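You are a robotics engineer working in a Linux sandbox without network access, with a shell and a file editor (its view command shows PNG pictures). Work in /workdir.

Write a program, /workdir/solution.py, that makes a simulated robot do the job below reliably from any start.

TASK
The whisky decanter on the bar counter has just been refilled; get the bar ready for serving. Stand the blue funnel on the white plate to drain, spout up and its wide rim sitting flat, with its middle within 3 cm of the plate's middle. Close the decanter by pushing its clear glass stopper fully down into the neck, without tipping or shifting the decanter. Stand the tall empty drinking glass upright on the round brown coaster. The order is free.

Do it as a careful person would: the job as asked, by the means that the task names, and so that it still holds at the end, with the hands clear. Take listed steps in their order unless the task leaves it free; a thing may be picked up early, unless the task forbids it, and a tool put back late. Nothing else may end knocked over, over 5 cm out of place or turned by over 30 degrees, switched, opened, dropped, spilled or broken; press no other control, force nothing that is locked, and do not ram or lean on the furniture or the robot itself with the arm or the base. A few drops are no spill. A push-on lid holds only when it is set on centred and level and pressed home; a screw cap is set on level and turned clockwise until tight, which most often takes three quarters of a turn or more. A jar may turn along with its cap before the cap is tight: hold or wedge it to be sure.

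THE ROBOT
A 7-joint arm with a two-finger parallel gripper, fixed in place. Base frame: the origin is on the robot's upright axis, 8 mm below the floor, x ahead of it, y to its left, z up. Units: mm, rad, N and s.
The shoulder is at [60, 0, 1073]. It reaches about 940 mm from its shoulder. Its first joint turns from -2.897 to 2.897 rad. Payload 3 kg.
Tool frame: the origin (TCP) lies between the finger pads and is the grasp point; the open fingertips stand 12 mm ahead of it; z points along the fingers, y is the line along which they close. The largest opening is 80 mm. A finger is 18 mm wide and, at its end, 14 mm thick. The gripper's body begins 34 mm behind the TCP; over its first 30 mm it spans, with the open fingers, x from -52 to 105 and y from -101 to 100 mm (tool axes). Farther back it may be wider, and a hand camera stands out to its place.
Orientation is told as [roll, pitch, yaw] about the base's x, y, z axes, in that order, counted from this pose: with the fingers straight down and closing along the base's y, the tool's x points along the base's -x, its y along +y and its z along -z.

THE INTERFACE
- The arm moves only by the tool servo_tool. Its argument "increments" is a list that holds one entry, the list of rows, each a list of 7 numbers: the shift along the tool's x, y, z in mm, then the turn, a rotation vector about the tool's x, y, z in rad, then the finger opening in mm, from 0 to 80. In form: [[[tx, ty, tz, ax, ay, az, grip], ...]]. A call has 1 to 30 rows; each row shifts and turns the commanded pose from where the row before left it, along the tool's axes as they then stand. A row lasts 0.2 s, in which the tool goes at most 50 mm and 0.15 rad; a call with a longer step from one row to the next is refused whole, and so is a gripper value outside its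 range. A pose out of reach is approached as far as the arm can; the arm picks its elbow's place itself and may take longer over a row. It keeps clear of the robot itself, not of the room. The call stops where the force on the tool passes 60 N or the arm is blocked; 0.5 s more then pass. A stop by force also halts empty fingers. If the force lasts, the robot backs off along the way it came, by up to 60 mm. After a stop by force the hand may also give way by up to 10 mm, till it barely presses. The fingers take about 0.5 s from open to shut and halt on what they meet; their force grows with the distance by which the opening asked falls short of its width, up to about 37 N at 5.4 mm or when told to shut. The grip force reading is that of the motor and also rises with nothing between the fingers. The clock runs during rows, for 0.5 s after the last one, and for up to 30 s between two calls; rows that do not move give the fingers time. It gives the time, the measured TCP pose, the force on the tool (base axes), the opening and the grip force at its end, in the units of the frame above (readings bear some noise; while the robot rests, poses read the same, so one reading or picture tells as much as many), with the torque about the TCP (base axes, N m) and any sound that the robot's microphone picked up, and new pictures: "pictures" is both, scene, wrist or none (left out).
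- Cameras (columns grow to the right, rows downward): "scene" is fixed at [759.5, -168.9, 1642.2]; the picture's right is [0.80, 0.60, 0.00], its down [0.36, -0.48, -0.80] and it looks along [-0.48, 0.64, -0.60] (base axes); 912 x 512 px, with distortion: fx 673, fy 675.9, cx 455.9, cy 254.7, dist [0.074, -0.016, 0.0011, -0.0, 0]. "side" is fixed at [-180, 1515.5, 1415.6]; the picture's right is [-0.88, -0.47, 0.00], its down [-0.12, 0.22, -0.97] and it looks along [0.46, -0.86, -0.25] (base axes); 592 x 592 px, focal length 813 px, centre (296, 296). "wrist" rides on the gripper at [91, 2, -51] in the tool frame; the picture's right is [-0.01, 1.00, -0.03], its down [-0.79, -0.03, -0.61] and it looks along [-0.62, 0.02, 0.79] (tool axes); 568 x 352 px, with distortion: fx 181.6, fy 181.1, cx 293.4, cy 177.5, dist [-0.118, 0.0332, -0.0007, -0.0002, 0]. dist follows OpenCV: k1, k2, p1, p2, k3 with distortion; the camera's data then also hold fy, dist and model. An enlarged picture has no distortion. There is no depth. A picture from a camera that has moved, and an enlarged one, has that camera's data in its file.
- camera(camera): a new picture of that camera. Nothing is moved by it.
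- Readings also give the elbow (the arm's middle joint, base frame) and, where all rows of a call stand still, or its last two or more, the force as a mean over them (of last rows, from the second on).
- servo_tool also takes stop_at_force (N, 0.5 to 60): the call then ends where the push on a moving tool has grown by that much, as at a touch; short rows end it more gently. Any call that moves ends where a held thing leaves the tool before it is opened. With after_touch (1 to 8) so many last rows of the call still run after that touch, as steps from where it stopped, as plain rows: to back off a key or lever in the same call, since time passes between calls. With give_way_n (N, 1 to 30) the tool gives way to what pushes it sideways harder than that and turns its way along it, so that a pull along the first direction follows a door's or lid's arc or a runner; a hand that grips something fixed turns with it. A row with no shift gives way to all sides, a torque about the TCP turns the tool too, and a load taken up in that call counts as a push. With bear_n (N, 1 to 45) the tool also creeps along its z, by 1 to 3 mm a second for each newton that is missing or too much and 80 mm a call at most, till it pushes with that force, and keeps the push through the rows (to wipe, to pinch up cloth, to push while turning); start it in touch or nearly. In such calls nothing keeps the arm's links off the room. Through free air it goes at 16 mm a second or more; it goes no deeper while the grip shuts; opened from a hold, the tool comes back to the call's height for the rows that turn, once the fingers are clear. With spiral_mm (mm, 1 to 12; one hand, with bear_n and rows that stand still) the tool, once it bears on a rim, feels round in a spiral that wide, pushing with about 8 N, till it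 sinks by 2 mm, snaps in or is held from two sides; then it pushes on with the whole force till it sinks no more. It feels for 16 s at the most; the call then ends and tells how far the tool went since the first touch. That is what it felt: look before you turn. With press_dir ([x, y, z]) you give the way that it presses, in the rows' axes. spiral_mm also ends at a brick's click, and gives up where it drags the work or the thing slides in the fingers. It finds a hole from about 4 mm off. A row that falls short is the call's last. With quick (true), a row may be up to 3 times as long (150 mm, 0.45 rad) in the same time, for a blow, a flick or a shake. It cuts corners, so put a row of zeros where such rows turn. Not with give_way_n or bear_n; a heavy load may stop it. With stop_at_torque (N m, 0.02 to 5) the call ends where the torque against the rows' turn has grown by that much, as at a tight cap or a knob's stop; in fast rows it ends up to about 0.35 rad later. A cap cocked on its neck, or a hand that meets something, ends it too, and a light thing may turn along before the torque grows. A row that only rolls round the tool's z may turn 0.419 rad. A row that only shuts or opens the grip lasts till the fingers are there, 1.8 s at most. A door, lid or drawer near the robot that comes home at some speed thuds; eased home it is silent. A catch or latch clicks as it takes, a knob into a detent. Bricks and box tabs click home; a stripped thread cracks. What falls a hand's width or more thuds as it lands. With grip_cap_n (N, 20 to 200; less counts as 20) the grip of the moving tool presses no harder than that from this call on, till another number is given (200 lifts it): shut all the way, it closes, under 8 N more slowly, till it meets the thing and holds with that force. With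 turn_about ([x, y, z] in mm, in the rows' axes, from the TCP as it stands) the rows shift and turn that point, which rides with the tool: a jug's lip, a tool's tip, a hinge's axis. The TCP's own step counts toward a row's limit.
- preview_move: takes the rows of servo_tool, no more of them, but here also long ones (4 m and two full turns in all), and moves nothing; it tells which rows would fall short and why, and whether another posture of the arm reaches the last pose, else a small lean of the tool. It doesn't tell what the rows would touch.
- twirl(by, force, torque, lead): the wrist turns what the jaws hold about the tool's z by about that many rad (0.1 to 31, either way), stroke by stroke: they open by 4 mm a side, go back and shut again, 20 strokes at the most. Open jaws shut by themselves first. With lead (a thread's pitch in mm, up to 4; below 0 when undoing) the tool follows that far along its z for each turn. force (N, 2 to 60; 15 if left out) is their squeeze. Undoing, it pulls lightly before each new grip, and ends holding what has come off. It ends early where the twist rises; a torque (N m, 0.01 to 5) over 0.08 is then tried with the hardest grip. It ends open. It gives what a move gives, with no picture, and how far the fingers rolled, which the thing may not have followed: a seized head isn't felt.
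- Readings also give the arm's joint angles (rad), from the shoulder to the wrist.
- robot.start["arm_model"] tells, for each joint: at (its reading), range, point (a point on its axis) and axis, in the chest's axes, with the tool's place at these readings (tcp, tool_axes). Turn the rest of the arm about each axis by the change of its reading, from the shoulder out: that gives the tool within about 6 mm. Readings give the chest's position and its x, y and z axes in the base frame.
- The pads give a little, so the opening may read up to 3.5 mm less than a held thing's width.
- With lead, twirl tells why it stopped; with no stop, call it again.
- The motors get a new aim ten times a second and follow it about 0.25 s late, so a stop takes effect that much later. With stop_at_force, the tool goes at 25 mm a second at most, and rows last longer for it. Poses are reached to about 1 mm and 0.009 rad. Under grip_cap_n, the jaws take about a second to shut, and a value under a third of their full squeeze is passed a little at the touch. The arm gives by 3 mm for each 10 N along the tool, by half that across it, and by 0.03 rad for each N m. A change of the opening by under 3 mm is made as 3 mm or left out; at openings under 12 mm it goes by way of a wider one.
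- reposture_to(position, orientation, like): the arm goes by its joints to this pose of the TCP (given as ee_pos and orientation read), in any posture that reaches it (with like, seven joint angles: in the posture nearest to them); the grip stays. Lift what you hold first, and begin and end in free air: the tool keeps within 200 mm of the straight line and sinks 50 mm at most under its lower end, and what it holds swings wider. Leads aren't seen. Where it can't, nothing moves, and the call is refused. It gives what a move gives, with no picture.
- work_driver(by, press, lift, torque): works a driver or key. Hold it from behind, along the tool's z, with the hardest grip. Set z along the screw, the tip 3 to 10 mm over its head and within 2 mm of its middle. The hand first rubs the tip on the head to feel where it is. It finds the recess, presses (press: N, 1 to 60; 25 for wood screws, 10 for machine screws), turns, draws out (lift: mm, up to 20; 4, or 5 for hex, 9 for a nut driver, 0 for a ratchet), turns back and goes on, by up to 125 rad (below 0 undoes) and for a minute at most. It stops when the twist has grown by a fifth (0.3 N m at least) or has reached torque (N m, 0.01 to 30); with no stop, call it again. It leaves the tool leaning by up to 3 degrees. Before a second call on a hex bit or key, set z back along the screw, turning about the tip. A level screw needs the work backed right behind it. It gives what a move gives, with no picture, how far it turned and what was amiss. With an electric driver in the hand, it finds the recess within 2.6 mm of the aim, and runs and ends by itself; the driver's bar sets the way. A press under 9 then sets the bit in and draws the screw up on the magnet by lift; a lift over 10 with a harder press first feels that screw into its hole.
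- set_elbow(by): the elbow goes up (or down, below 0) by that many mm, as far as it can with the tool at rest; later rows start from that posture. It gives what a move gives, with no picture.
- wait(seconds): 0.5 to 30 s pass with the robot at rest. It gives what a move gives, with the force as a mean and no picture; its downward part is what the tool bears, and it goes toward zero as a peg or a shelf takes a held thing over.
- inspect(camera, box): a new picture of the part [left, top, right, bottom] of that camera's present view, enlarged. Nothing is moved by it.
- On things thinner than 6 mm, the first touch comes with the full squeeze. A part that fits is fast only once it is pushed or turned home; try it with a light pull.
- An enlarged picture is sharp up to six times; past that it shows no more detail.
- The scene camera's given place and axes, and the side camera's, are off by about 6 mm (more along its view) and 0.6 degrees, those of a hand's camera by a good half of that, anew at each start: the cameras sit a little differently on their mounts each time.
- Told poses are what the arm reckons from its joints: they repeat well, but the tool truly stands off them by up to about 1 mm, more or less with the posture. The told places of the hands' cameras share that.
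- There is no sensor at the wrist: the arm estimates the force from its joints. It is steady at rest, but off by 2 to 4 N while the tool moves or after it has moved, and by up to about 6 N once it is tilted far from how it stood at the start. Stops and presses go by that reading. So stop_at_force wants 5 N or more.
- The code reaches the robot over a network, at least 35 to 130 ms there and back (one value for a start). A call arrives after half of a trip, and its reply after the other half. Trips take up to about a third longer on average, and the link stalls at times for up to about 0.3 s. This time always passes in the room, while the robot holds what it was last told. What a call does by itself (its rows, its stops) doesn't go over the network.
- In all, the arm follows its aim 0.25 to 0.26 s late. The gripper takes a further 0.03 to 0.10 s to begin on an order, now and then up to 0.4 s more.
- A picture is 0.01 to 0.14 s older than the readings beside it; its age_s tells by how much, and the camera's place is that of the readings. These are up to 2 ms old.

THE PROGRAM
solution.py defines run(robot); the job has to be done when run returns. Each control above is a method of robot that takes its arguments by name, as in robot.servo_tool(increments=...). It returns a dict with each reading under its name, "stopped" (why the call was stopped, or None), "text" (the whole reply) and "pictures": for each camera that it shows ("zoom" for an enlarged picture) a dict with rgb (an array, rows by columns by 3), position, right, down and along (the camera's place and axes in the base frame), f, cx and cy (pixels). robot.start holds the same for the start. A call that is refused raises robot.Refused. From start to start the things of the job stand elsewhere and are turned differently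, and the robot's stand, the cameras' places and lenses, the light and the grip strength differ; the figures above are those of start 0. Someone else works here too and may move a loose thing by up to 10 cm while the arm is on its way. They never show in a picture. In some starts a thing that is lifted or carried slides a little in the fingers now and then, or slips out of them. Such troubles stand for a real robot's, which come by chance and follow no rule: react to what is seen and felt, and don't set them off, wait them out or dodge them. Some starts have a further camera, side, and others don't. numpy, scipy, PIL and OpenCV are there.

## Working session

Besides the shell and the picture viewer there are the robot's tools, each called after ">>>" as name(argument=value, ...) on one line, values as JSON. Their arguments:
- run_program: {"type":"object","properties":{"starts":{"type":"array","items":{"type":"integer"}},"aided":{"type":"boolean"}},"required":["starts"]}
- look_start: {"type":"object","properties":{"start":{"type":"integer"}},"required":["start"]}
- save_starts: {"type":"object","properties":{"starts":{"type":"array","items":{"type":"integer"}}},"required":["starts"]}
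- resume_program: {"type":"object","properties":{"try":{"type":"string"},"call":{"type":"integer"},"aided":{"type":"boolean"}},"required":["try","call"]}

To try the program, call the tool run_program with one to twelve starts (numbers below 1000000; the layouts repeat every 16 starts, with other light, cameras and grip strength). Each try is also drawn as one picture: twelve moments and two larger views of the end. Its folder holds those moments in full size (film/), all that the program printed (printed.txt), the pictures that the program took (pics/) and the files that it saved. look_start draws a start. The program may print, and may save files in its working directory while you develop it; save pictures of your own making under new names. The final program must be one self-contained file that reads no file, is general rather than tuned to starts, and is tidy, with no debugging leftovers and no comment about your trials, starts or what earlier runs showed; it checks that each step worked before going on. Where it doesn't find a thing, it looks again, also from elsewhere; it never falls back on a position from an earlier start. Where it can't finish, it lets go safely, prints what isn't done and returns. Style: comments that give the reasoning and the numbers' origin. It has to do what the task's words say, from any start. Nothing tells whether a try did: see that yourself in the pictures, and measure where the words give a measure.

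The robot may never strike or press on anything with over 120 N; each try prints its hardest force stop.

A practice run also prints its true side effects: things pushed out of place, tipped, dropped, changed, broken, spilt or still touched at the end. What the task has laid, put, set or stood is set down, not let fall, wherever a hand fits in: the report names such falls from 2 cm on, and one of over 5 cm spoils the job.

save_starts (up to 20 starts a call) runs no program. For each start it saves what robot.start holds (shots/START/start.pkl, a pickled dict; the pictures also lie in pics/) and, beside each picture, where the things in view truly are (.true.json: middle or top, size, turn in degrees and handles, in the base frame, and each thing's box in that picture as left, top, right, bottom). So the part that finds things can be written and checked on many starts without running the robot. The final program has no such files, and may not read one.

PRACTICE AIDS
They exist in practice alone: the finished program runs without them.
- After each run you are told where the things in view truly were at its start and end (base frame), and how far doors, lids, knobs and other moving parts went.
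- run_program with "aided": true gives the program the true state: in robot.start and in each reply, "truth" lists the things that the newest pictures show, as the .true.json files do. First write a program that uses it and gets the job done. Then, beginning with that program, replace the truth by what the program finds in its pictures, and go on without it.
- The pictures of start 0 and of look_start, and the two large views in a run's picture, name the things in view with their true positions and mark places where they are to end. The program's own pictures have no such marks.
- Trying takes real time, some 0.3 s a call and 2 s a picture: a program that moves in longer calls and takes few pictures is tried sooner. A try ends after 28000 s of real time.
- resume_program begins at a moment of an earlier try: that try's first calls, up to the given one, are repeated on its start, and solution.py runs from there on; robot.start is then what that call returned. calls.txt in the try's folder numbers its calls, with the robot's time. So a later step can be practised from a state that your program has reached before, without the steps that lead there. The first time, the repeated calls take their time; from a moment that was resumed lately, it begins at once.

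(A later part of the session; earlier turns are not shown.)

```bash
cd /workdir && wc -l src/*.py && cat build.sh && cat src/00_head.py src/10_kin.py src/20_view.py
```

```text
   49 src/00_head.py
  136 src/10_kin.py
   89 src/20_view.py
  129 src/30_counter.py
  355 src/40_things.py
   56 src/45_clutter.py
  108 src/50_plan.py
  153 src/55_grips.py
  207 src/60_robot.py
  178 src/70_bar.py
  225 src/80_jobs.py
 1685 total
cd /workdir && cat src/[0-9]*.py dev_log.py > solution.py && python3 -m py_compile solution.py && wc -l solution.py
"""Get the bar ready: glass on the coaster, funnel on the plate, stopper in the decanter.

The hand camera surveys the counter.  Each thing is found by matching its
shape, a solid of revolution, in several pictures at once; the same outlines
correct the cameras' mounting errors.  All else on the counter becomes a
height map that, with the wall cabinet, the moves are planned around.  Every
thing is looked at again just before it is touched and after it is let go.

Units: mm, rad, N.  Places are in the base frame unless they are called
(u, v, w): along the counter's front edge, toward the wall, and above the top.
"""
from contextlib import suppress
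from itertools import product

import cv2
import numpy as np
from scipy import ndimage
from scipy.spatial.transform import Rotation

UP = np.array([0.0, 0.0, 1.0])


class Trouble(Exception):
    """A step did not work out; the text tells what was seen or felt."""


def unit(v):
    return v / np.maximum(np.linalg.norm(v, axis=-1, keepdims=True), 1e-9)


def apart(a, b):
    """The horizontal distance between points."""
    return np.linalg.norm((a - b)[..., :2], axis=-1)


def level(angle):
    """Horizontal unit vectors at these angles from the x axis."""
    return np.stack([np.cos(angle), np.sin(angle), np.zeros_like(angle)], -1)


def ramp(x, low, high):
    """0 at low, 1 at high, straight between and level beyond."""
    return np.clip((x - low) / (high - low), 0, 1)


def turn(vector):
    return Rotation.from_rotvec(vector).as_matrix()


# ---------------------------------------------------------------- the arm's shape

SHOULDER = np.array([60.0, 0.0, 1073.0])
FINGERS_DOWN = np.diag([-1.0, 1.0, -1.0])    # the tool's axes at orientation 0

# Link lengths, as the points of arm_model give them.  Both long links are
# cranked at the elbow, and the last joint's axis passes beside the wrist.
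UPPER_ARM, FOREARM, CRANK, WRIST_OFFSET, HAND_LENGTH = 316.0, 384.0, 82.5, 88.0, 207.2

# Balls (x, y, z, radius) that cover the links, each in the frame that
# link_frames gives it.  The forearm bulges to its left beside the wrist.
LINK_BALLS = [
    [(0, 0, 130, 62), (0, 0, 220, 62), (82, 40, 316, 66), (82, -40, 316, 66)],
    [(0, 0, -300, 62), (0, 0, -230, 58), (0, 45, -170, 52), (0, 80, -110, 42),
     (0, 88, -55, 42), (0, 78, 0, 54), (0, 5, 0, 56)],
    [(45, 0, 0, 50), (88, 0, -36, 50), (88, 0, 10, 50), (88, 0, 55, 48), (88, 0, 88, 48)],
    # The hand, in the tool frame: body, the grip above it, the box on its
    # back, and the camera with its bracket.
    [(0, y, z, 28) for y in (-78, -39, 0, 39, 78) for z in (-60, -100)]
    + [(0, -72, -122, 30), (-32, 0, -62, 32), (55, 0, -85, 22), (98, 0, -62, 28)],
]


def axes_of(orientation):
    return Rotation.from_euler("xyz", orientation).as_matrix() @ FINGERS_DOWN


def about(axis, angle):
    """Matrices that turn about the x (0), y (1) or z (2) axis."""
    angle = np.asarray(angle, float)
    i, j = (axis + 1) % 3, (axis + 2) % 3
    m = np.zeros(angle.shape + (3, 3))
    m[..., axis, axis] = 1
    m[..., i, i] = m[..., j, j] = np.cos(angle)
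    m[..., j, i] = np.sin(angle)
    m[..., i, j] = -m[..., j, i]
    return m


def bearing(point):
    """The direction in which a point lies from the arm's upright axis."""
    point = np.asarray(point)
    return np.arctan2(point[..., 1] - SHOULDER[1], point[..., 0] - SHOULDER[0])


def hand_axes(heading, tilt, roll):
    """Fingers leaning by tilt from straight down toward heading.  At roll 0
    the camera trails under them, at roll -pi it rides on top."""
    return about(2, heading) @ about(1, -np.asarray(tilt)) @ FINGERS_DOWN @ about(2, roll)


# A stance is a tool pose in terms that suit the arm: distance from its upright
# axis, bearing, height, heading less bearing, sideways lean, tilt and roll.
RADIAL, BEARING, HEIGHT, SWING, LEAN, TILT, ROLL = range(7)


def stance_at(tcp, heading, tilt, roll, lean=0.0):
    return np.stack(np.broadcast_arrays(
        apart(tcp, SHOULDER), bearing(tcp), tcp[..., 2], heading - bearing(tcp), lean, tilt, roll), -1)


def stance_of(tcp, axes, heading, rough_roll):
    """The stance for a pose.  Of the rolls that lie whole turns apart, it has the nearest."""
    lean, back, spin = Rotation.from_matrix(about(2, -heading) @ axes @ FINGERS_DOWN).as_euler("XYZ").T
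    return stance_at(tcp, heading, -back, 2 * np.pi * np.round((rough_roll + spin) / (2 * np.pi)) - spin, lean)


def pose_of(stance):
    """The TCP and the tool's axes."""
    radial, toward, height, swing, lean, tilt, roll = np.moveaxis(stance, -1, 0)
    return (SHOULDER * (1, 1, 0) + radial[..., None] * level(toward) + height[..., None] * UP,
            about(2, toward + swing) @ about(0, lean) @ hand_axes(0, tilt, roll))


def raised(stance, by):
    return stance + by * np.eye(7)[HEIGHT]


def link_frames(q):
    """(origin, axes) of upper arm, forearm, wrist and tool at joint angles q."""
    q = np.moveaxis(np.asarray(q, float), -1, 0)
    upper = about(2, q[0]) @ about(1, q[1]) @ about(2, q[2])
    bent = upper @ about(1, q[3])
    wrist = SHOULDER + upper @ [CRANK, 0, UPPER_ARM] + bent @ [-CRANK, 0, FOREARM]
    fore = bent @ about(2, q[4])
    head = fore @ about(1, q[5])
    tcp = wrist + head @ [-WRIST_OFFSET, 0, HAND_LENGTH]
    return [(SHOULDER + 0 * tcp, upper), (wrist, fore), (wrist, head * [-1, -1, 1]),
            (tcp, head @ about(2, q[6]))]


def finger_balls(opening):
    return [(0, side * (opening / 2 + y), z, radius) for side in (-1, 1)
            for y, z, radius in ((6, 3, 11), (13, -20, 15))]


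def arm_balls(q, riders=()):
    """Middles and radii of the balls that cover the arm and the hand's body,
    and of further ones that ride in the tool frame."""
    links = LINK_BALLS[:3] + [LINK_BALLS[3] + list(riders)]
    middles = [origin[..., None, :] + np.array(balls)[:, :3] @ np.swapaxes(axes, -1, -2)
               for (origin, axes), balls in zip(link_frames(q), links)]
    return np.concatenate(middles, -2), np.concatenate(links)[:, 3]


def posture(stance):
    """Joint angles for stances, elbow up; NaN if out of reach.  With the whole
    arm in one upright plane they have a closed form.  Newton steps then add the
    sideways part of the hand's lean, twisting the arm as little as they can."""
    tcp, axes = pose_of(stance)
    toward, zero = stance[..., BEARING], 0 * stance[..., BEARING]
    pitch = np.arctan2((axes[..., 2] * level(toward)).sum(-1), -axes[..., 2, 2])
    out = stance[..., RADIAL] - HAND_LENGTH * np.sin(pitch) - WRIST_OFFSET * np.cos(pitch)
    up = tcp[..., 2] - SHOULDER[2] + HAND_LENGTH * np.cos(pitch) - WRIST_OFFSET * np.sin(pitch)
    a, b = np.hypot(UPPER_ARM, CRANK), np.hypot(FOREARM, CRANK)
    span = np.hypot(out, up).clip(150, a + b - 2)
    rise = np.arccos((span**2 + a * a - b * b) / (2 * span * a)) + np.arctan(CRANK / UPPER_ARM)
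    fall = np.arccos((span**2 + b * b - a * a) / (2 * span * b)) + np.arctan(CRANK / FOREARM)
    slope = np.arctan2(out, up)
    q = plain = np.stack([toward, slope - rise, zero, rise + fall, zero, np.pi - pitch - slope - fall,
                          stance[..., ROLL] - stance[..., SWING] * np.cos(pitch)], -1)
    lever = 300.0               # weighs a miss in rad against one in mm
    for steps_left in (3, 2, 1, 0):
        (shoulder, upper), (wrist, fore), _, (tool, tool_axes) = link_frames(q)
        miss = np.concatenate([(tcp - tool) / lever, np.cross(tool_axes, axes, axis=-2).sum(-1) / 2], -1)
        if not steps_left:
            return np.where(np.linalg.norm(miss, axis=-1, keepdims=True) < 0.01, q, np.nan)
        pivots = np.stack([shoulder] * 3 + [shoulder + upper @ [CRANK, 0, UPPER_ARM], wrist, wrist, tool], -2)
        spins = np.stack([UP + 0 * tool, level(q[..., 0] + np.pi / 2), upper[..., 2], upper[..., 1],
                          fore[..., 2], fore[..., 1], tool_axes[..., 2]], -2)
        effect = np.concatenate([np.cross(spins, tool[..., None, :] - pivots) / lever, spins], -1)
        jacobian = np.swapaxes(effect, -1, -2)
        wanted = miss[..., None] + jacobian @ (q - plain)[..., None]
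        q = plain + (effect @ np.linalg.solve(jacobian @ effect + 1e-6 * np.eye(6), wanted))[..., 0]


# ---------------------------------------------------------------- pictures

class View:
    """A picture with its camera.  `error` is shared by all views of a camera:
    how far it truly sits from its told place (shift and turn, in its own axes)."""

    def __init__(self, camera, picture, reading, error):
        self.camera, self.error = camera, error
        self.told_place = np.array(picture["position"], float)
        self.told_axes = Rotation.from_matrix(
            [picture["right"], picture["down"], picture["along"]]).as_matrix()
        self.focal = np.array([picture["f"], picture.get("fy", picture["f"])])
        # The told centre counts from the picture's corner, not its first pixel.
        self.centre = np.array([picture["cx"], picture["cy"]]) - 0.5
        self.dist = np.array(picture.get("dist", np.zeros(5)), float)
        self.rgb = np.asarray(picture["rgb"])
        self.size = np.array(self.rgb.shape[1::-1])
        # Logarithms make contrasts independent of exposure and colour cast.
        self.log = np.log(cv2.GaussianBlur(self.rgb.astype(np.float32), (0, 0), 0.6) + 12)
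        self.grey = self.log.mean(2)
        self.open = self._unhidden(reading)

    def pose(self):
        return (self.told_place + self.error[:3] @ self.told_axes,
                turn(self.error[3:]) @ self.told_axes)

    @property
    def place(self):
        return self.told_place + self.error[:3] @ self.told_axes

    def project(self, points):
        place, axes = self.pose()
        p = (points - place) @ axes.T
        depth = np.maximum(p[..., 2], 1.0)
        x, y = p[..., 0] / depth, p[..., 1] / depth
        k1, k2, p1, p2, k3 = self.dist
        r = np.minimum(x * x + y * y, 6.0)      # the polynomial is void far outside
        gain = 1 + r * (k1 + r * (k2 + r * k3)) + 2 * np.clip(p1 * y + p2 * x, -0.1, 0.1)
        return np.stack([x * gain + p2 * r, y * gain + p1 * r], -1) * self.focal + self.centre

    def rays(self, pixels):
        """The directions in which these pixels look."""
        matrix = np.array([[self.focal[0], 0, self.centre[0]],
                           [0, self.focal[1], self.centre[1]], [0, 0, 1]])
        flat = cv2.undistortPointsIter(pixels.reshape(-1, 1, 2).astype(float), matrix, self.dist,
                                       None, None, (cv2.TERM_CRITERIA_COUNT, 20, 0))[:, 0]
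        return (np.c_[flat, np.ones(len(flat))] @ self.pose()[1]).reshape(pixels.shape[:-1] + (3,))

    def scale(self, point):
        """Pixels for each mm at that point."""
        place, axes = self.pose()
        return self.focal[0] / max((point - place) @ axes[2], 1.0)

    def sees(self, pixels):
        return sample(self.open, pixels) > 0.99

    def blank(self, mask, points):
        """Clears the mask wherever the convex body with these corners shows."""
        cv2.fillConvexPoly(mask, cv2.convexHull(self.project(points).clip(-9999, 9999).astype(np.int32)), 0)

    def _unhidden(self, reading):
        """1 where the robot itself is not in the picture."""
        mask = np.ones(self.grey.shape, np.float32)
        tcp, axes = np.array(reading["ee_pos"]), axes_of(reading["orientation"])
        half = reading["finger_gap"] / 2
        for side in (-1, 1):
            finger = [(x, side * (half + y), z) for x in (-12, 12)
                      for y, z in ((-2, 15), (17, 15), (-2, -40), (32, -40))]
            self.blank(mask, tcp + np.array(finger) @ axes.T)
        if self.camera == "wrist":
            edge = self.project(tcp + np.linspace((20, -130, -31), (20, 130, -31), 12) @ axes.T)
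            cv2.fillPoly(mask, [np.vstack([edge, edge[::-1] * (1, 0) + (0, 9999)]).astype(np.int32)], 0)
        else:
            for middle, radius in zip(*arm_balls(reading["joint angles"])):
                if self.scale(middle) * radius < self.focal[0]:
                    cv2.circle(mask, self.project(middle).astype(int),
                               int(1.2 * radius * self.scale(middle)), 0, -1)
        return mask


def sample(image, pixels):
    """The image's values at pixels of any array shape; 0 outside it."""
    flat = np.clip(pixels, -9, 9999).astype(np.float32).reshape(-1, 2)
    grid = np.vstack([flat, np.zeros((-len(flat) % 512 or 512, 2), np.float32)])
    values = cv2.remap(image, grid.reshape(-1, 512, 2), None, cv2.INTER_LINEAR)
    return values.reshape((-1,) + image.shape[2:])[:len(flat)].reshape(
        pixels.shape[:-1] + image.shape[2:])
```

```bash
cd /workdir && cat src/30_counter.py src/40_things.py src/45_clutter.py
```

```text
# ---------------------------------------------------------------- the counter

# The furniture's measures, triangulated from the cameras.  The top juts out
# over BAY_WIDTH from its left corner and runs on to the right STEP further back.
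# The wall steps back too, at the right end of the cabinet that hangs over the bay.
BAY_WIDTH, STEP, WALL, FAR_WALL = 670.0, 132.0, 530.0, 595.0
CABINET_WIDTH, CABINET_FRONT, CABINET_UNDERSIDE = 640.0, 198.0, 435.0
USUAL_HEIGHT = 915.0       # a kitchen top; only the first guess for measuring it

# Stretches of the top's outline: from, to, and the direction into the top.
COUNTER_EDGES = [((0, 0), (BAY_WIDTH, 0), (0, 1)), ((0, 0), (0, WALL), (1, 0)),
                 ((BAY_WIDTH, 0), (BAY_WIDTH, STEP), (-1, 0)),
                 ((BAY_WIDTH, STEP), (BAY_WIDTH + 500, STEP), (0, 1))]


class Counter:
    """The counter's frame: x, y, z of the top's front left corner, and its turn."""

    def __init__(self, state):
        self.state = np.array(state, float)

    @property
    def height(self):
        return self.state[2]

    def to_base(self, uvw):
        return self.state[:3] + np.asarray(uvw, float) @ about(2, self.state[3]).T

    def to_local(self, points):
        return (points - self.state[:3]) @ about(2, self.state[3])


def mesh(us, vs, w=0.0):
    """A grid of points, indexed [u, v]."""
    u, v = np.meshgrid(us, vs, indexing="ij")
    return np.stack([u, v, np.full(u.shape, w)], -1).astype(float)


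def find_counter(views):
    """Lay the pictures onto the top's plane and try the outline at every turn
    and shift: the top is lighter than whatever lies beyond its edges.
    Gives the counter and the share of its outline that was seen."""
    cell, n = 8.0, 180
    line = cell * np.arange(-n, n + 1)
    plane = mesh(line + SHOULDER[0], line, USUAL_HEIGHT)
    slope, seen = np.zeros(plane.shape[:2] + (2,), np.float32), 0
    for view in views:
        pixels = view.project(plane)
        valid = ndimage.binary_erosion(view.sees(pixels), iterations=4)
        if valid.any():
            grey = ndimage.median_filter(sample(view.grey, pixels), 5)
            light = ramp(ndimage.maximum_filter(grey, 7) - np.percentile(grey[valid], 90), -0.7, -0.35)
            g = np.stack(np.gradient(ndimage.gaussian_filter(grey, 1.5)), -1)
            slope += g * (valid * light / (np.linalg.norm(g, axis=-1) + 0.04))[..., None]
            seen = seen + valid
    slope /= np.sqrt(np.maximum(seen, 1))[..., None]

    # The work is within reach, so the shoulder stands before the bay.
    us, vs = n + np.arange(-125, 30), n + np.arange(15, 90)
    best = (-np.inf, None)
    for yaw in np.radians(np.arange(-180, 180, 1.5)):
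        axes = about(2, yaw)[:2, :2]
        index = (plane[..., :2] - SHOULDER[:2]) @ axes.T / cell + n
        turned = sample(slope, index[..., ::-1]) @ axes
        sums = np.cumsum(turned[..., 0], 1), np.cumsum(turned[..., 1], 0)
        score, length = 0, 0
        for start, end, inward in COUNTER_EDGES:
            table = sums[abs(inward[1])]
            a, b = (np.round(np.array(p) / cell).astype(int) for p in (start, end))
            score = score + sum(inward) * (table[np.ix_(us + b[0], vs + b[1])]
                                           - table[np.ix_(us + a[0], vs + a[1])])
            length += abs(b - a).sum()
        i, j = np.unravel_index(score.argmax(), score.shape)
        if score[i, j] / length > best[0]:
            corner = SHOULDER[:2] + axes @ [line[us[i]], line[vs[j]]]
            best = (score[i, j] / length, Counter([*corner, USUAL_HEIGHT, yaw]))
    return best[1], best[0]


def backdrop(view, counter):
    """What the bare furniture would look like.  Sets view.tint, the picture's
    log colour less that of top or wall, and view.backed, 1 where one of those
    two light, plain surfaces lies behind the pixel."""
    shrink = 4
    small = view.log[shrink // 2::shrink, shrink // 2::shrink]
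    pixels = np.indices(small.shape[:2])[::-1].transpose(1, 2, 0) * shrink + shrink // 2
    eye = counter.to_local(view.place)
    rays = view.rays(pixels) @ about(2, counter.state[3])

    def meet(axis, value):
        along = (value - eye[axis]) / (rays[..., axis] + 1e-12)
        return np.moveaxis(eye + np.where(along > 0, along, np.nan)[..., None] * rays, -1, 0)

    u, v, _ = meet(2, 0)
    top = ((u > 6) & (u < 1400) & (v > np.where(u < BAY_WIDTH - 6, 6, STEP + 6))
           & (v < np.where(u < CABINET_WIDTH, WALL, FAR_WALL)))
    u, _, w = meet(1, WALL)
    wall = (u > 6) & (u < CABINET_WIDTH) & (w > 0) & (w < CABINET_UNDERSIDE)
    u, _, w = meet(1, FAR_WALL)
    far_wall = (u > CABINET_WIDTH) & (u < 1400) & (w > 0) & (w < CABINET_UNDERSIDE)
    u, v, _ = meet(2, CABINET_UNDERSIDE)
    hidden = (u > -20) & (u < CABINET_WIDTH + 20) & (v > CABINET_FRONT - 20) & (eye[2] > CABINET_UNDERSIDE)

    plain = np.zeros_like(small) + (np.median(small[top], 0) if top.any() else 0)
    backed = np.zeros(top.shape, np.float32)
    for surface in (far_wall & ~hidden, top & ~hidden, wall & ~hidden):
        if surface.sum() > 30:
            # Smooth ever more finely, leaving out what stands out from the last round.
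            guess = np.median(small[surface], 0)
            for width, tolerance in ((20, 0.35), (10, 0.2), (7, 0.13), (7, 0.1)):
                weight = (surface * np.exp(-(contrast(small - guess) / tolerance) ** 2)
                          + 1e-4 * surface + 1e-12).astype(np.float32)
                guess = (cv2.GaussianBlur(small * weight[..., None], (0, 0), width)
                         / cv2.GaussianBlur(weight, (0, 0), width)[..., None])
            plain[surface], backed[surface] = guess[surface], 1

    def full(image):
        return cv2.resize(image.astype(np.float32), tuple(view.size))

    view.tint, view.backed = view.log - full(plain), full(backed)
    view.open = view.open * (full(hidden) == 0)


def contrast(tint):
    """How much a colour stands out.  Shade changes brightness but hardly hue."""
    grey = tint.mean(-1, keepdims=True)
    return np.hypot(grey[..., 0], 2 * np.linalg.norm(tint - grey, axis=-1))


# ---------------------------------------------------------------- the things

# Profiles as (radius, height) from foot to top, read off enlarged pictures and
# split into convex parts.  The outline fit corrects each thing's size.
PROFILES = {
    "funnel": [[(57.3, 0), (57.3, 6), (55, 7), (8.5, 72)], [(8.5, 72), (5.8, 125)]],
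    "coaster": [[(47.8, 0), (47.8, 7)]],
    "plate": [[(60, 0), (99.8, 19)]],
    "glass": [[(28.5, 0), (32, 145)]],
    "decanter": [[(40, 0), (45, 10), (45, 122), (18, 160)], [(18, 160), (16.5, 196)],
                 [(16.5, 196), (22, 204.5), (20, 207)]],
    "stopper": [[(8.8, 0), (11.2, 22)], [(18, 22), (19.3, 23.5), (12, 31)],
                [(12, 31), (23.6, 44), (24, 59.5), (12.5, 72.5), (6.5, 76)]],
}
BALL_HEIGHT, BALL_RADIUS, PLUG_LENGTH = 52.0, 23.0, 22.0     # the stopper's
FACETS = 10                                                  # round the stopper
# A toppled stopper rests on ball and collar, on a slope of its ball's upper half, or on
# its head.  By its profile, its axis then leans so far and its ball lies so much lower.
TOPPLED_LEANS, TOPPLED_DROP = (1.36, 2.29, np.pi), 27.0
TAB = 20.0                                                   # beyond the funnel's rim
RIM_RADIUS = 31.0                                            # mid-wall of the glass

# What each thing is to end on, and how high its foot then is over the top.
SEATS = {"glass": ("coaster", 7.0), "funnel": ("plate", 5.0), "stopper": ("decanter", 185.0)}


def ring(radius, height, count=24, start=0.0):
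    return radius * level(start + 2 * np.pi * np.arange(count) / count) + height * UP


class Thing:
    """One thing of the job.  Its state is x, y, its foot's height over the top,
    its turn (to a corner of the stopper, to the funnel's tab) and its relative size.
    Two more entries, a level rotation vector, lean it about the point of its axis at
    BALL_HEIGHT; its foot then counts as lying plumb under that point."""

    def __init__(self, name, counter, place, lift=0.0, score=0.0):
        self.name, self.counter, self.score = name, counter, score
        self.state = np.array([place[0], place[1], lift, 0.0, 1.0, 0.0, 0.0])
        self.doubt = np.array([8, 8, 0, 0.3 * (name == "stopper"), 0.03]) * (lift >= 0)

    @property
    def foot(self):
        return self.state[:3] + self.counter.height * UP

    @property
    def height(self):
        return PROFILES[self.name][-1][-1][1] * self.state[4]

    @property
    def radius(self):
        return max(r for part in PROFILES[self.name] for r, _ in part) * self.state[4]

    @property
    def pivot(self):
        return self.foot + self.state[4] * BALL_HEIGHT * UP

    @property
    def lean(self):
        return np.array([*self.state[5:], 0])

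    @property
    def toppled(self):
        return np.linalg.norm(self.lean) > 0.8

    @property
    def axes(self):
        return turn(self.lean) @ about(2, self.state[3])

    def to_base(self, local):
        return self.pivot + self.state[4] * (local - BALL_HEIGHT * UP) @ self.axes.T

    def parts(self):
        """The corners of each convex part, in the thing's own frame."""
        sides = FACETS if self.name == "stopper" else 48
        return [np.vstack([ring(r, h, sides) for r, h in part]) for part in PROFILES[self.name]]

    def distance(self, points):
        """Signed distance from the thing, read from a chart of its cross-section."""
        section = np.zeros((600, 300), np.uint8)
        for part in PROFILES[self.name]:
            corners = np.array([(0, part[0][1]), *part, (0, part[-1][1])]) * self.state[4]
            cv2.fillPoly(section, [(corners + (0, 200)).round().astype(np.int32)], 1)
        chart = ndimage.distance_transform_edt(1 - section) - ndimage.distance_transform_edt(section)
        x, y, z = np.moveaxis((points - self.to_base([0, 0, 0])) @ self.axes, -1, 0)
        return chart[(z + 200).clip(0, 599).astype(int), np.hypot(x, y).clip(0, 299).astype(int)]

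    def outline(self, view):
        """Points (own frame) on the lines that show well in this view, and the
        outward normals of those lines in the picture."""
        parts = {"glass": [ring(RIM_RADIUS, 145, 48)], "plate": [ring(99.8, 19, 48)],
                 "decanter": self.parts()[-1:]}.get(self.name, self.parts())
        hulls = []
        for corners in parts:
            pixels = view.project(self.to_base(corners)).astype(np.float32)
            order = cv2.convexHull(pixels, returnPoints=False)[:, 0]
            hulls.append((corners[order], pixels[order]))
        # Where two parts meet, or one covers the other, there is no outline.
        margin = min(1.5 * view.scale(self.foot), 2)
        points, normals = [], []
        for corners, pixels in hulls:
            sides = np.roll(pixels, -1, 0) - pixels
            run = np.r_[0, np.cumsum(np.linalg.norm(sides, axis=1))]
            at = np.interp((np.arange(64) + 0.5) / 64 * run[-1], run, np.arange(len(run)))
            i, share = np.minimum(at.astype(int), len(sides) - 1), (at % 1)[:, None]
            free = [all(cv2.pointPolygonTest(other, p.tolist(), True) < -margin
                        for _, other in hulls if other is not pixels)
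                    for p in pixels[i] + share * sides[i]]
            points.append((corners[i] + share * (np.roll(corners, -1, 0) - corners)[i])[free])
            normals.append((unit(sides[i])[:, ::-1] * (1, -1))[free])
        return np.vstack(points), np.vstack(normals)


# ---------------------------------------------------------------- finding them

def prepare(view, counter, point):
    """Adds the maps, each from 0 to 1, by which things near point are known."""
    backdrop(view, counter)
    red, green, blue = np.moveaxis(view.tint, -1, 0)
    view.blue = ramp(blue - red, 0.4, 0.8) * ramp(blue - green, 0.15, 0.35)
    view.brown = ramp(-green, 0.35, 0.7) * ramp(red - green, -0.05, 0.12)
    view.solid = ramp(contrast(view.tint), 0.25, 0.6)
    # Clear glass shows only as thin dark lines, where it mirrors the dim room.
    width = max(int(10 * view.scale(point)), 4) | 1
    dip = cv2.morphologyEx(view.grey, cv2.MORPH_BLACKHAT, disc(min(width, 41)))
    view.lines = cv2.GaussianBlur(ramp(dip, 0.04, 0.25), (0, 0), min(1.3 * view.scale(point), 9))
    return view


def disc(width):
    return cv2.getStructuringElement(cv2.MORPH_ELLIPSE, (width, width))


def likeness(name, view, feet):
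    """How much this view looks as if the thing stood at each of the feet."""
    def at(image, offsets):
        return sample(image, view.project(feet[:, None] + offsets))

    def mean(image, *offsets):
        return np.mean([at(image, each).mean(1) for each in offsets], 0)

    def axis(*heights):
        return np.outer(heights, UP)

    sight = unit(feet + BALL_HEIGHT * UP - view.place)
    side = unit(np.cross(sight, UP))[:, None]

    def flanks(radius, *heights):
        return np.concatenate([axis(*heights) + radius * side, axis(*heights) - radius * side], 1)

    def round_ball(radius):
        x, y, _ = ring(radius, 0, 20).T[..., None]
        return BALL_HEIGHT * UP + x * side + y * np.cross(side, sight[:, None])

    if name == "funnel":
        return (mean(view.blue, ring(48, 6, 12), axis(60, 80, 95, 110))
                - mean(view.blue, ring(70, 0, 12), flanks(24, 110, 125)))
    if name == "coaster":
        return mean(view.brown, ring(41, 7, 12), ring(20, 7, 5)) - mean(view.brown, ring(59, 3, 12))
    if name == "plate":
        inner, rim, outer = (at(view.grey, ring(r, 18, 20)) for r in (78, 92, 106))
        return (ramp(abs(rim - outer), 0.02, 0.15) - ramp(abs(rim - inner), 0.05, 0.25)).mean(1)
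    if name == "glass":
        rim = at(view.lines, ring(RIM_RADIUS, 145, 20)) - at(view.lines, ring(RIM_RADIUS - 9, 145, 20))
        return (ramp(rim, 0, 0.4).mean(1) - 0.5 * mean(view.lines, ring(RIM_RADIUS + 9, 145, 10))
                - 0.5 * mean(view.solid, axis(40, 70, 100)))
    if name == "decanter":
        whisky = mean(view.brown, ring(22, 22, 8)) - mean(view.brown, flanks(54, 10, 25))
        neck = mean(view.lines, ring(20.5, 205, 12), flanks(15.5, 168, 180, 192))
        return 0.4 * whisky + neck - 0.5 * mean(view.lines, flanks(27, 185, 195, 205))
    edge = ramp(at(view.lines, round_ball(BALL_RADIUS - 1)), 0, 0.5).mean(1)
    return (edge - 1.5 * mean(view.lines, round_ball(BALL_RADIUS + 9))
            - 0.5 * mean(view.solid, round_ball(10)[:, ::4]))


def search(name, views, counter, near=None, span=130.0, lift=0.0, others=()):
    """The thing at the best place that none of the others takes up, on the whole
    bay or within span of near.  The worst third of the views is
    left out: there it may be hidden by, or seen against, another thing."""
    if near is None:
        low, high = (0, 0), (BAY_WIDTH + 250, FAR_WALL - 20)
    else:
        low, high = counter.to_local(near)[:2] - span, counter.to_local(near)[:2] + span
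    telling = {"glass": 145, "decanter": 200, "stopper": BALL_HEIGHT}.get(name, 10) * UP

    def scores(feet):
        table = np.array([np.where(view.sees(view.project(feet + telling)),
                                   likeness(name, view, feet), -9) for view in views])
        count = np.maximum(np.ceil((table > -9).sum(0) * 2 / 3), np.ceil(len(views) / 3))
        ranked = np.maximum(-np.sort(-table, 0), 0)
        return (ranked * (np.arange(len(views))[:, None] < count)).sum(0) / count

    step = 5.0 if name in ("glass", "decanter", "stopper") else 8.0
    feet = counter.to_base(mesh(*map(np.arange, low, high, (step, step)), lift)).reshape(-1, 3)
    for other in others:
        if other.height > 30 and other.state[2] < 30:
            feet = feet[apart(feet, other.foot) > other.radius + 10]
    fine = mesh(*[np.linspace(-0.4, 0.4, 5) * step] * 2).reshape(-1, 3)
    feet = (feet[np.argsort(-scores(feet))[:20], None] + fine).reshape(-1, 3)
    score = scores(feet)
    return Thing(name, counter, feet[score.argmax()], lift, score.max())


def may_lean(thing, others):
    """Whether it stands, as after a slip, across the edge of the plate or the coaster."""
    return thing.name in ("funnel", "glass") and any(
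        TAB < apart(thing.foot, flat.foot) < thing.radius + flat.radius + TAB + 5
        for flat in others if flat.name in ("plate", "coaster"))


def tab_direction(funnel, views):
    """The direction in which blue shows just outside the funnel's rim."""
    count = 72
    blue = [sample(view.blue, view.project(funnel.to_base(ring(57 + TAB / 2, 3, count))))
            for view in views]
    # The cone hides a different part of that ring in each view; the tab is blue in all.
    agreed = np.median(blue, 0) + 0.3 * np.mean(blue, 0) + np.percentile(blue, 25, 0)
    return 2 * np.pi * ndimage.gaussian_filter1d(agreed, 1.5, mode="wrap").argmax() / count


# ---------------------------------------------------------------- measuring them

def counter_outline(counter, view):
    """Like Thing.outline, for the front and left edges of the top."""
    points, normals = [], []
    for start, end, inward in COUNTER_EDGES[:2]:
        line = np.linspace((*start, 0), (*end, 0), 40)
        pixels = view.project(counter.to_base(line))
        normal = unit(np.gradient(pixels, axis=0))[:, ::-1] * (1, -1)
        inside = view.project(counter.to_base(line + (*inward, 0))) - pixels
        points.append(line[1:-1])
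        normals.append((-normal * np.sign((normal * inside).sum(1, keepdims=True)))[1:-1])
    return np.vstack(points), np.vstack(normals)


def trace(model, view, reach):
    """Follows the model's outline in the view, up to reach mm to either side.
    Gives the outline's points, their normals, the pixels where the picture has
    them, and how clear each of these is (0 to 1)."""
    name = getattr(model, "name", "counter")
    points, normals = counter_outline(model, view) if name == "counter" else model.outline(view)
    places = model.to_base(points)
    pixels, scale = view.project(places), min(view.scale(places.mean(0)), 12)
    step = 0.5
    span = max(reach * scale, 1.5)
    offsets = step * np.arange(-int(span / step) - 8, int(span / step) + 9)
    across = pixels[:, None] + offsets[:, None] * normals[:, None]
    along = normals[:, None, ::-1] * (1, -1)
    rgb = np.mean([sample(view.rgb, across + k * along) for k in (-1.5, -0.5, 0.5, 1.5)], 0) + 8.0
    rgb = rgb**2                # undo the gamma, or blurred dark things look too small
    light = rgb.mean(2).max(1, keepdims=True)
    profile = (rgb[..., 0] - rgb[..., 2] if name == "funnel" else rgb.mean(2)) / light
    if name == "glass":         # a dark line as wide as the 2 mm wall
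        blur = max(1.0 * scale, 1.0) / step
        response = 3 * blur**2 * ndimage.gaussian_filter1d(profile, blur, order=2)
    else:                       # a step to lighter, or less blue, outside
        response = 4 / step * ndimage.gaussian_filter1d(profile, 0.8 / step, order=1)
        response = {"counter": -response, "plate": 2 * abs(response)}.get(name, response)
    peak = (response > np.roll(response, 1, 1)) & (response >= np.roll(response, -1, 1))
    appeal = np.sqrt(response.clip(0)) * peak * (abs(offsets) <= span) * (1 - 0.4 * (offsets / span) ** 2)
    best = appeal.argmax(1).clip(1, len(offsets) - 2)
    before, top, after = (response[np.arange(len(best)), best + k] for k in (-1, 0, 1))
    shift = offsets[best] + step * (0.5 * (before - after) / (before - 2 * top + after - 1e-9)).clip(-1, 1)
    clear = ramp(top, 0.07, 0.4) * (appeal.max(1) > 0) * view.sees(across).all(1)
    return points, normals, pixels + shift[:, None] * normals, clear


def adjust(models, views, unknowns, reaches):
    """Fits the models' outlines to the views.  Each unknown is (array, doubt):
    the array is changed in place, and doubt tells how far off each of its
    entries may be at the outset (0: not at all).  Gives, for each model, the
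    share of its outline that the pictures bear out."""
    free = [(array, i, doubt[i]) for array, doubt in unknowns for i in np.flatnonzero(doubt)]
    moved = np.zeros(len(free))                 # so far, in units of doubt
    for reach in reaches:
        traces = [(model, view, *trace(model, view, reach)) for model in models for view in views]
        traces = [t for t in traces if np.count_nonzero(t[-1]) >= 8]
        if not traces:
            return [0.0] * len(models)
        scales = [min(view.scale(model.to_base(points).mean(0)), 12) for model, view, points, *_ in traces]

        def misses():
            return np.concatenate([((view.project(model.to_base(points)) - found) * normals).sum(1) / scale
                                   for (model, view, points, normals, found, _), scale in zip(traces, scales)])

        miss, slopes = misses(), []
        for array, i, doubt in free:
            array[i] += 0.01 * doubt
            slopes.append((misses() - miss) / 0.01)
            array[i] -= 0.01 * doubt
        slopes = np.array(slopes).T
        # Half a pixel plus the profiles' own error; neighbours along a line err alike.
        noise = np.concatenate([np.full(len(t[2]), 0.4 + 0.5 / scale) for t, scale in zip(traces, scales)])
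        clear = np.concatenate([t[-1] for t in traces])
        change = np.zeros(len(free))
        for tolerance in np.geomspace(reach, reach / 5, 8):
            weight = 0.25 * clear / noise**2 / (1 + ((miss + slopes @ change) / np.maximum(tolerance, noise)) ** 2) ** 2
            change = -np.linalg.solve(slopes.T @ (weight[:, None] * slopes) + np.eye(len(free)),
                                      slopes.T @ (weight * miss) + moved)
        for (array, i, doubt), amount in zip(free, change):
            array[i] += amount * doubt
        moved += change
    owner = np.concatenate([np.full(len(t[2]), models.index(t[0])) for t in traces])
    borne = (clear > 0) & (abs(miss + slopes @ change) < 1.5 * noise)
    return [borne[owner == k].mean() if k in owner else 0.0 for k in range(len(models))]


def edge_match(thing, view, shifts):
    """For each shift of the thing and each point of its outline: how strong an edge
    the picture has there, light or dark, and how well it runs along (both 0 to 1),
    and whether the point is in sight."""
    points, normals = thing.outline(view)
    places = thing.to_base(points)
    blur = np.clip(0.35 * view.scale(places.mean(0)), 0.7, 3)
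    slope = blur * np.dstack(np.gradient(cv2.GaussianBlur(view.grey, (0, 0), blur))[::-1])
    pixels = view.project(places + shifts[:, None])
    slopes, seen = sample(slope.astype(np.float32), pixels), view.sees(pixels)
    strength = np.linalg.norm(slopes, axis=-1)
    return seen * strength / (strength + 0.015), (unit(slopes) * normals).sum(-1) ** 8, seen


def best_shift(thing, view, shifts):
    """The shift that matches best, however the stopper's facets are turned, and the
    share of the outline that it matches.  A mere scrap of outline doesn't count in full."""
    scores = []
    for _ in range(5 if thing.name == "stopper" else 1):
        strength, along, seen = edge_match(thing, view, shifts)
        scores.append((strength * along).mean(1) / np.maximum(seen.mean(1), 0.4))
        thing.state[3] += (thing.name == "stopper") * 2 * np.pi / FACETS / 5
    return shifts[np.max(scores, 0).argmax()], np.max(scores)


def fit_stopper(stopper, views):
    """Fits the stopper to these close views, first on a grid of places and, if it lies
    low, of leans.  Gives the share of its outline that they bear out."""
    shifts = mesh(*[np.arange(-15, 15.1, 1.5)] * 2).reshape(-1, 3)

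    def match(lean):
        stopper.state[5:] = lean
        matches = [edge_match(stopper, view, shifts) for view in views]
        return sum((strength * (along - 0.27)).sum(1) for strength, along, _ in matches)   # 0.27 is chance

    leans = np.vstack([ring(lean, 0, 36)[:, :2] for lean in TOPPLED_LEANS] if stopper.state[2] < 0 else [(0, 0)])
    scores = np.array([match(lean) for lean in leans])
    stopper.state[5:] = leans[scores.max(1).argmax()]
    stopper.state[:3] += shifts[scores.max(0).argmax()]
    debug("lay", stopper.state[5:], scores.max())
    return adjust([stopper], views, [(stopper.state, (3, 3, 1, 0.3, 0.02, 0.1, 0.1))], (3, 2, 2))[0]


# Mounting errors as the robot's description gives them: shift, then turn.
CAMERA_DOUBT = {"wrist": (3, 3, 5, 0.007, 0.007, 0.007), "scene": (6, 6, 12, 0.011, 0.011, 0.011),
                "side": (6, 6, 12, 0.011, 0.011, 0.011)}


# ---------------------------------------------------------------- all else on the top

CELL = 8.0
MAP_US, MAP_VS = np.arange(-120, 1000, CELL), np.arange(-120, FAR_WALL, CELL)
MAP_WS = np.arange(0, CABINET_UNDERSIDE, CELL)
SHADOW = 22.0       # how far the contact shadows of things and walls spread


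def votes(view, counter, things):
    """Two maps: where this view shows an unknown thing, and where bare furniture.
    It has no say where it shows a known thing, or a shadow that is to be expected."""
    say, lit = view.open * view.backed, np.ones_like(view.open)
    for thing in things:
        for corners in thing.parts():
            view.blank(say, thing.to_base(corners))
        view.blank(say, thing.to_base(ring(thing.radius + SHADOW, -thing.state[2])))
    for u in range(0, 1400, 40):
        v = WALL if u < CABINET_WIDTH else FAR_WALL
        view.blank(lit, counter.to_base([(u + du, v - dv, w) for du in (-8, 48)
                                         for dv, w in ((SHADOW, 0), (0, SHADOW))]))
    strength = contrast(cv2.GaussianBlur(view.tint, (0, 0), 0.8))
    busy = ramp(strength - 0.35 * (1 - lit), 0.06, 0.13) * (say > 0.5)
    # Closing gaps of a bottle neck's width fills in clear and pale parts.
    width = int(26 * view.scale(counter.to_base([350, 300, 100]))) | 1
    busy = cv2.morphologyEx(busy, cv2.MORPH_CLOSE, disc(min(width, 61)))
    return np.dstack([busy * say, (1 - busy) * say * (0.3 + 0.7 * lit)]).astype(np.float32)


def clutter_heights(views, counter, things):
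    """How high unknown things stand over each cell of the top.  A spot is taken
    if hardly any view shows bare furniture through it."""
    cells = mesh(MAP_US, MAP_VS)
    u, v = cells[..., 0], cells[..., 1]
    free = ((u > 0) & (v > np.where(u < BAY_WIDTH, 0, STEP))
            & (v < np.where(u < CABINET_WIDTH, WALL, FAR_WALL) - 15))
    for thing in things:
        free &= apart(cells, counter.to_local(thing.foot)) > thing.radius
    spots = counter.to_base(cells[free][:, None] + np.outer(MAP_WS[:42], UP))
    taken, bare = np.moveaxis(sum(sample(votes(view, counter, things), view.project(spots))
                                  for view in views), -1, 0)
    # Things stand on the top, so a bare foot counts heavily against a column;
    # it ends where the evidence, summed from below, peaks.
    evidence = np.clip((taken - 3 * bare - 1) / (taken + bare + 1), -1, 1)
    evidence[:, 1] -= 2 + 5 * np.maximum(bare[:, :2].mean(1) - 0.5, 0)
    evidence[:, 0] = 0
    heights = np.zeros(free.shape)
    heights[free] = MAP_WS[evidence.cumsum(1).argmax(1)]
    heights = ndimage.grey_opening(heights, 2)
    # A clear neck may go unseen, so allow for one over the middle of whatever
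    # is as slim and as tall as a bottle's body.
    inward = CELL * ndimage.distance_transform_edt(heights > 90)
    widest = ndimage.maximum_filter(inward, 9)
    neck = (inward > np.maximum(widest - CELL, 2 * CELL)) & (widest < 45)
    return np.where(neck, np.maximum(heights, ndimage.median_filter(heights, 5) + 70), heights)
```

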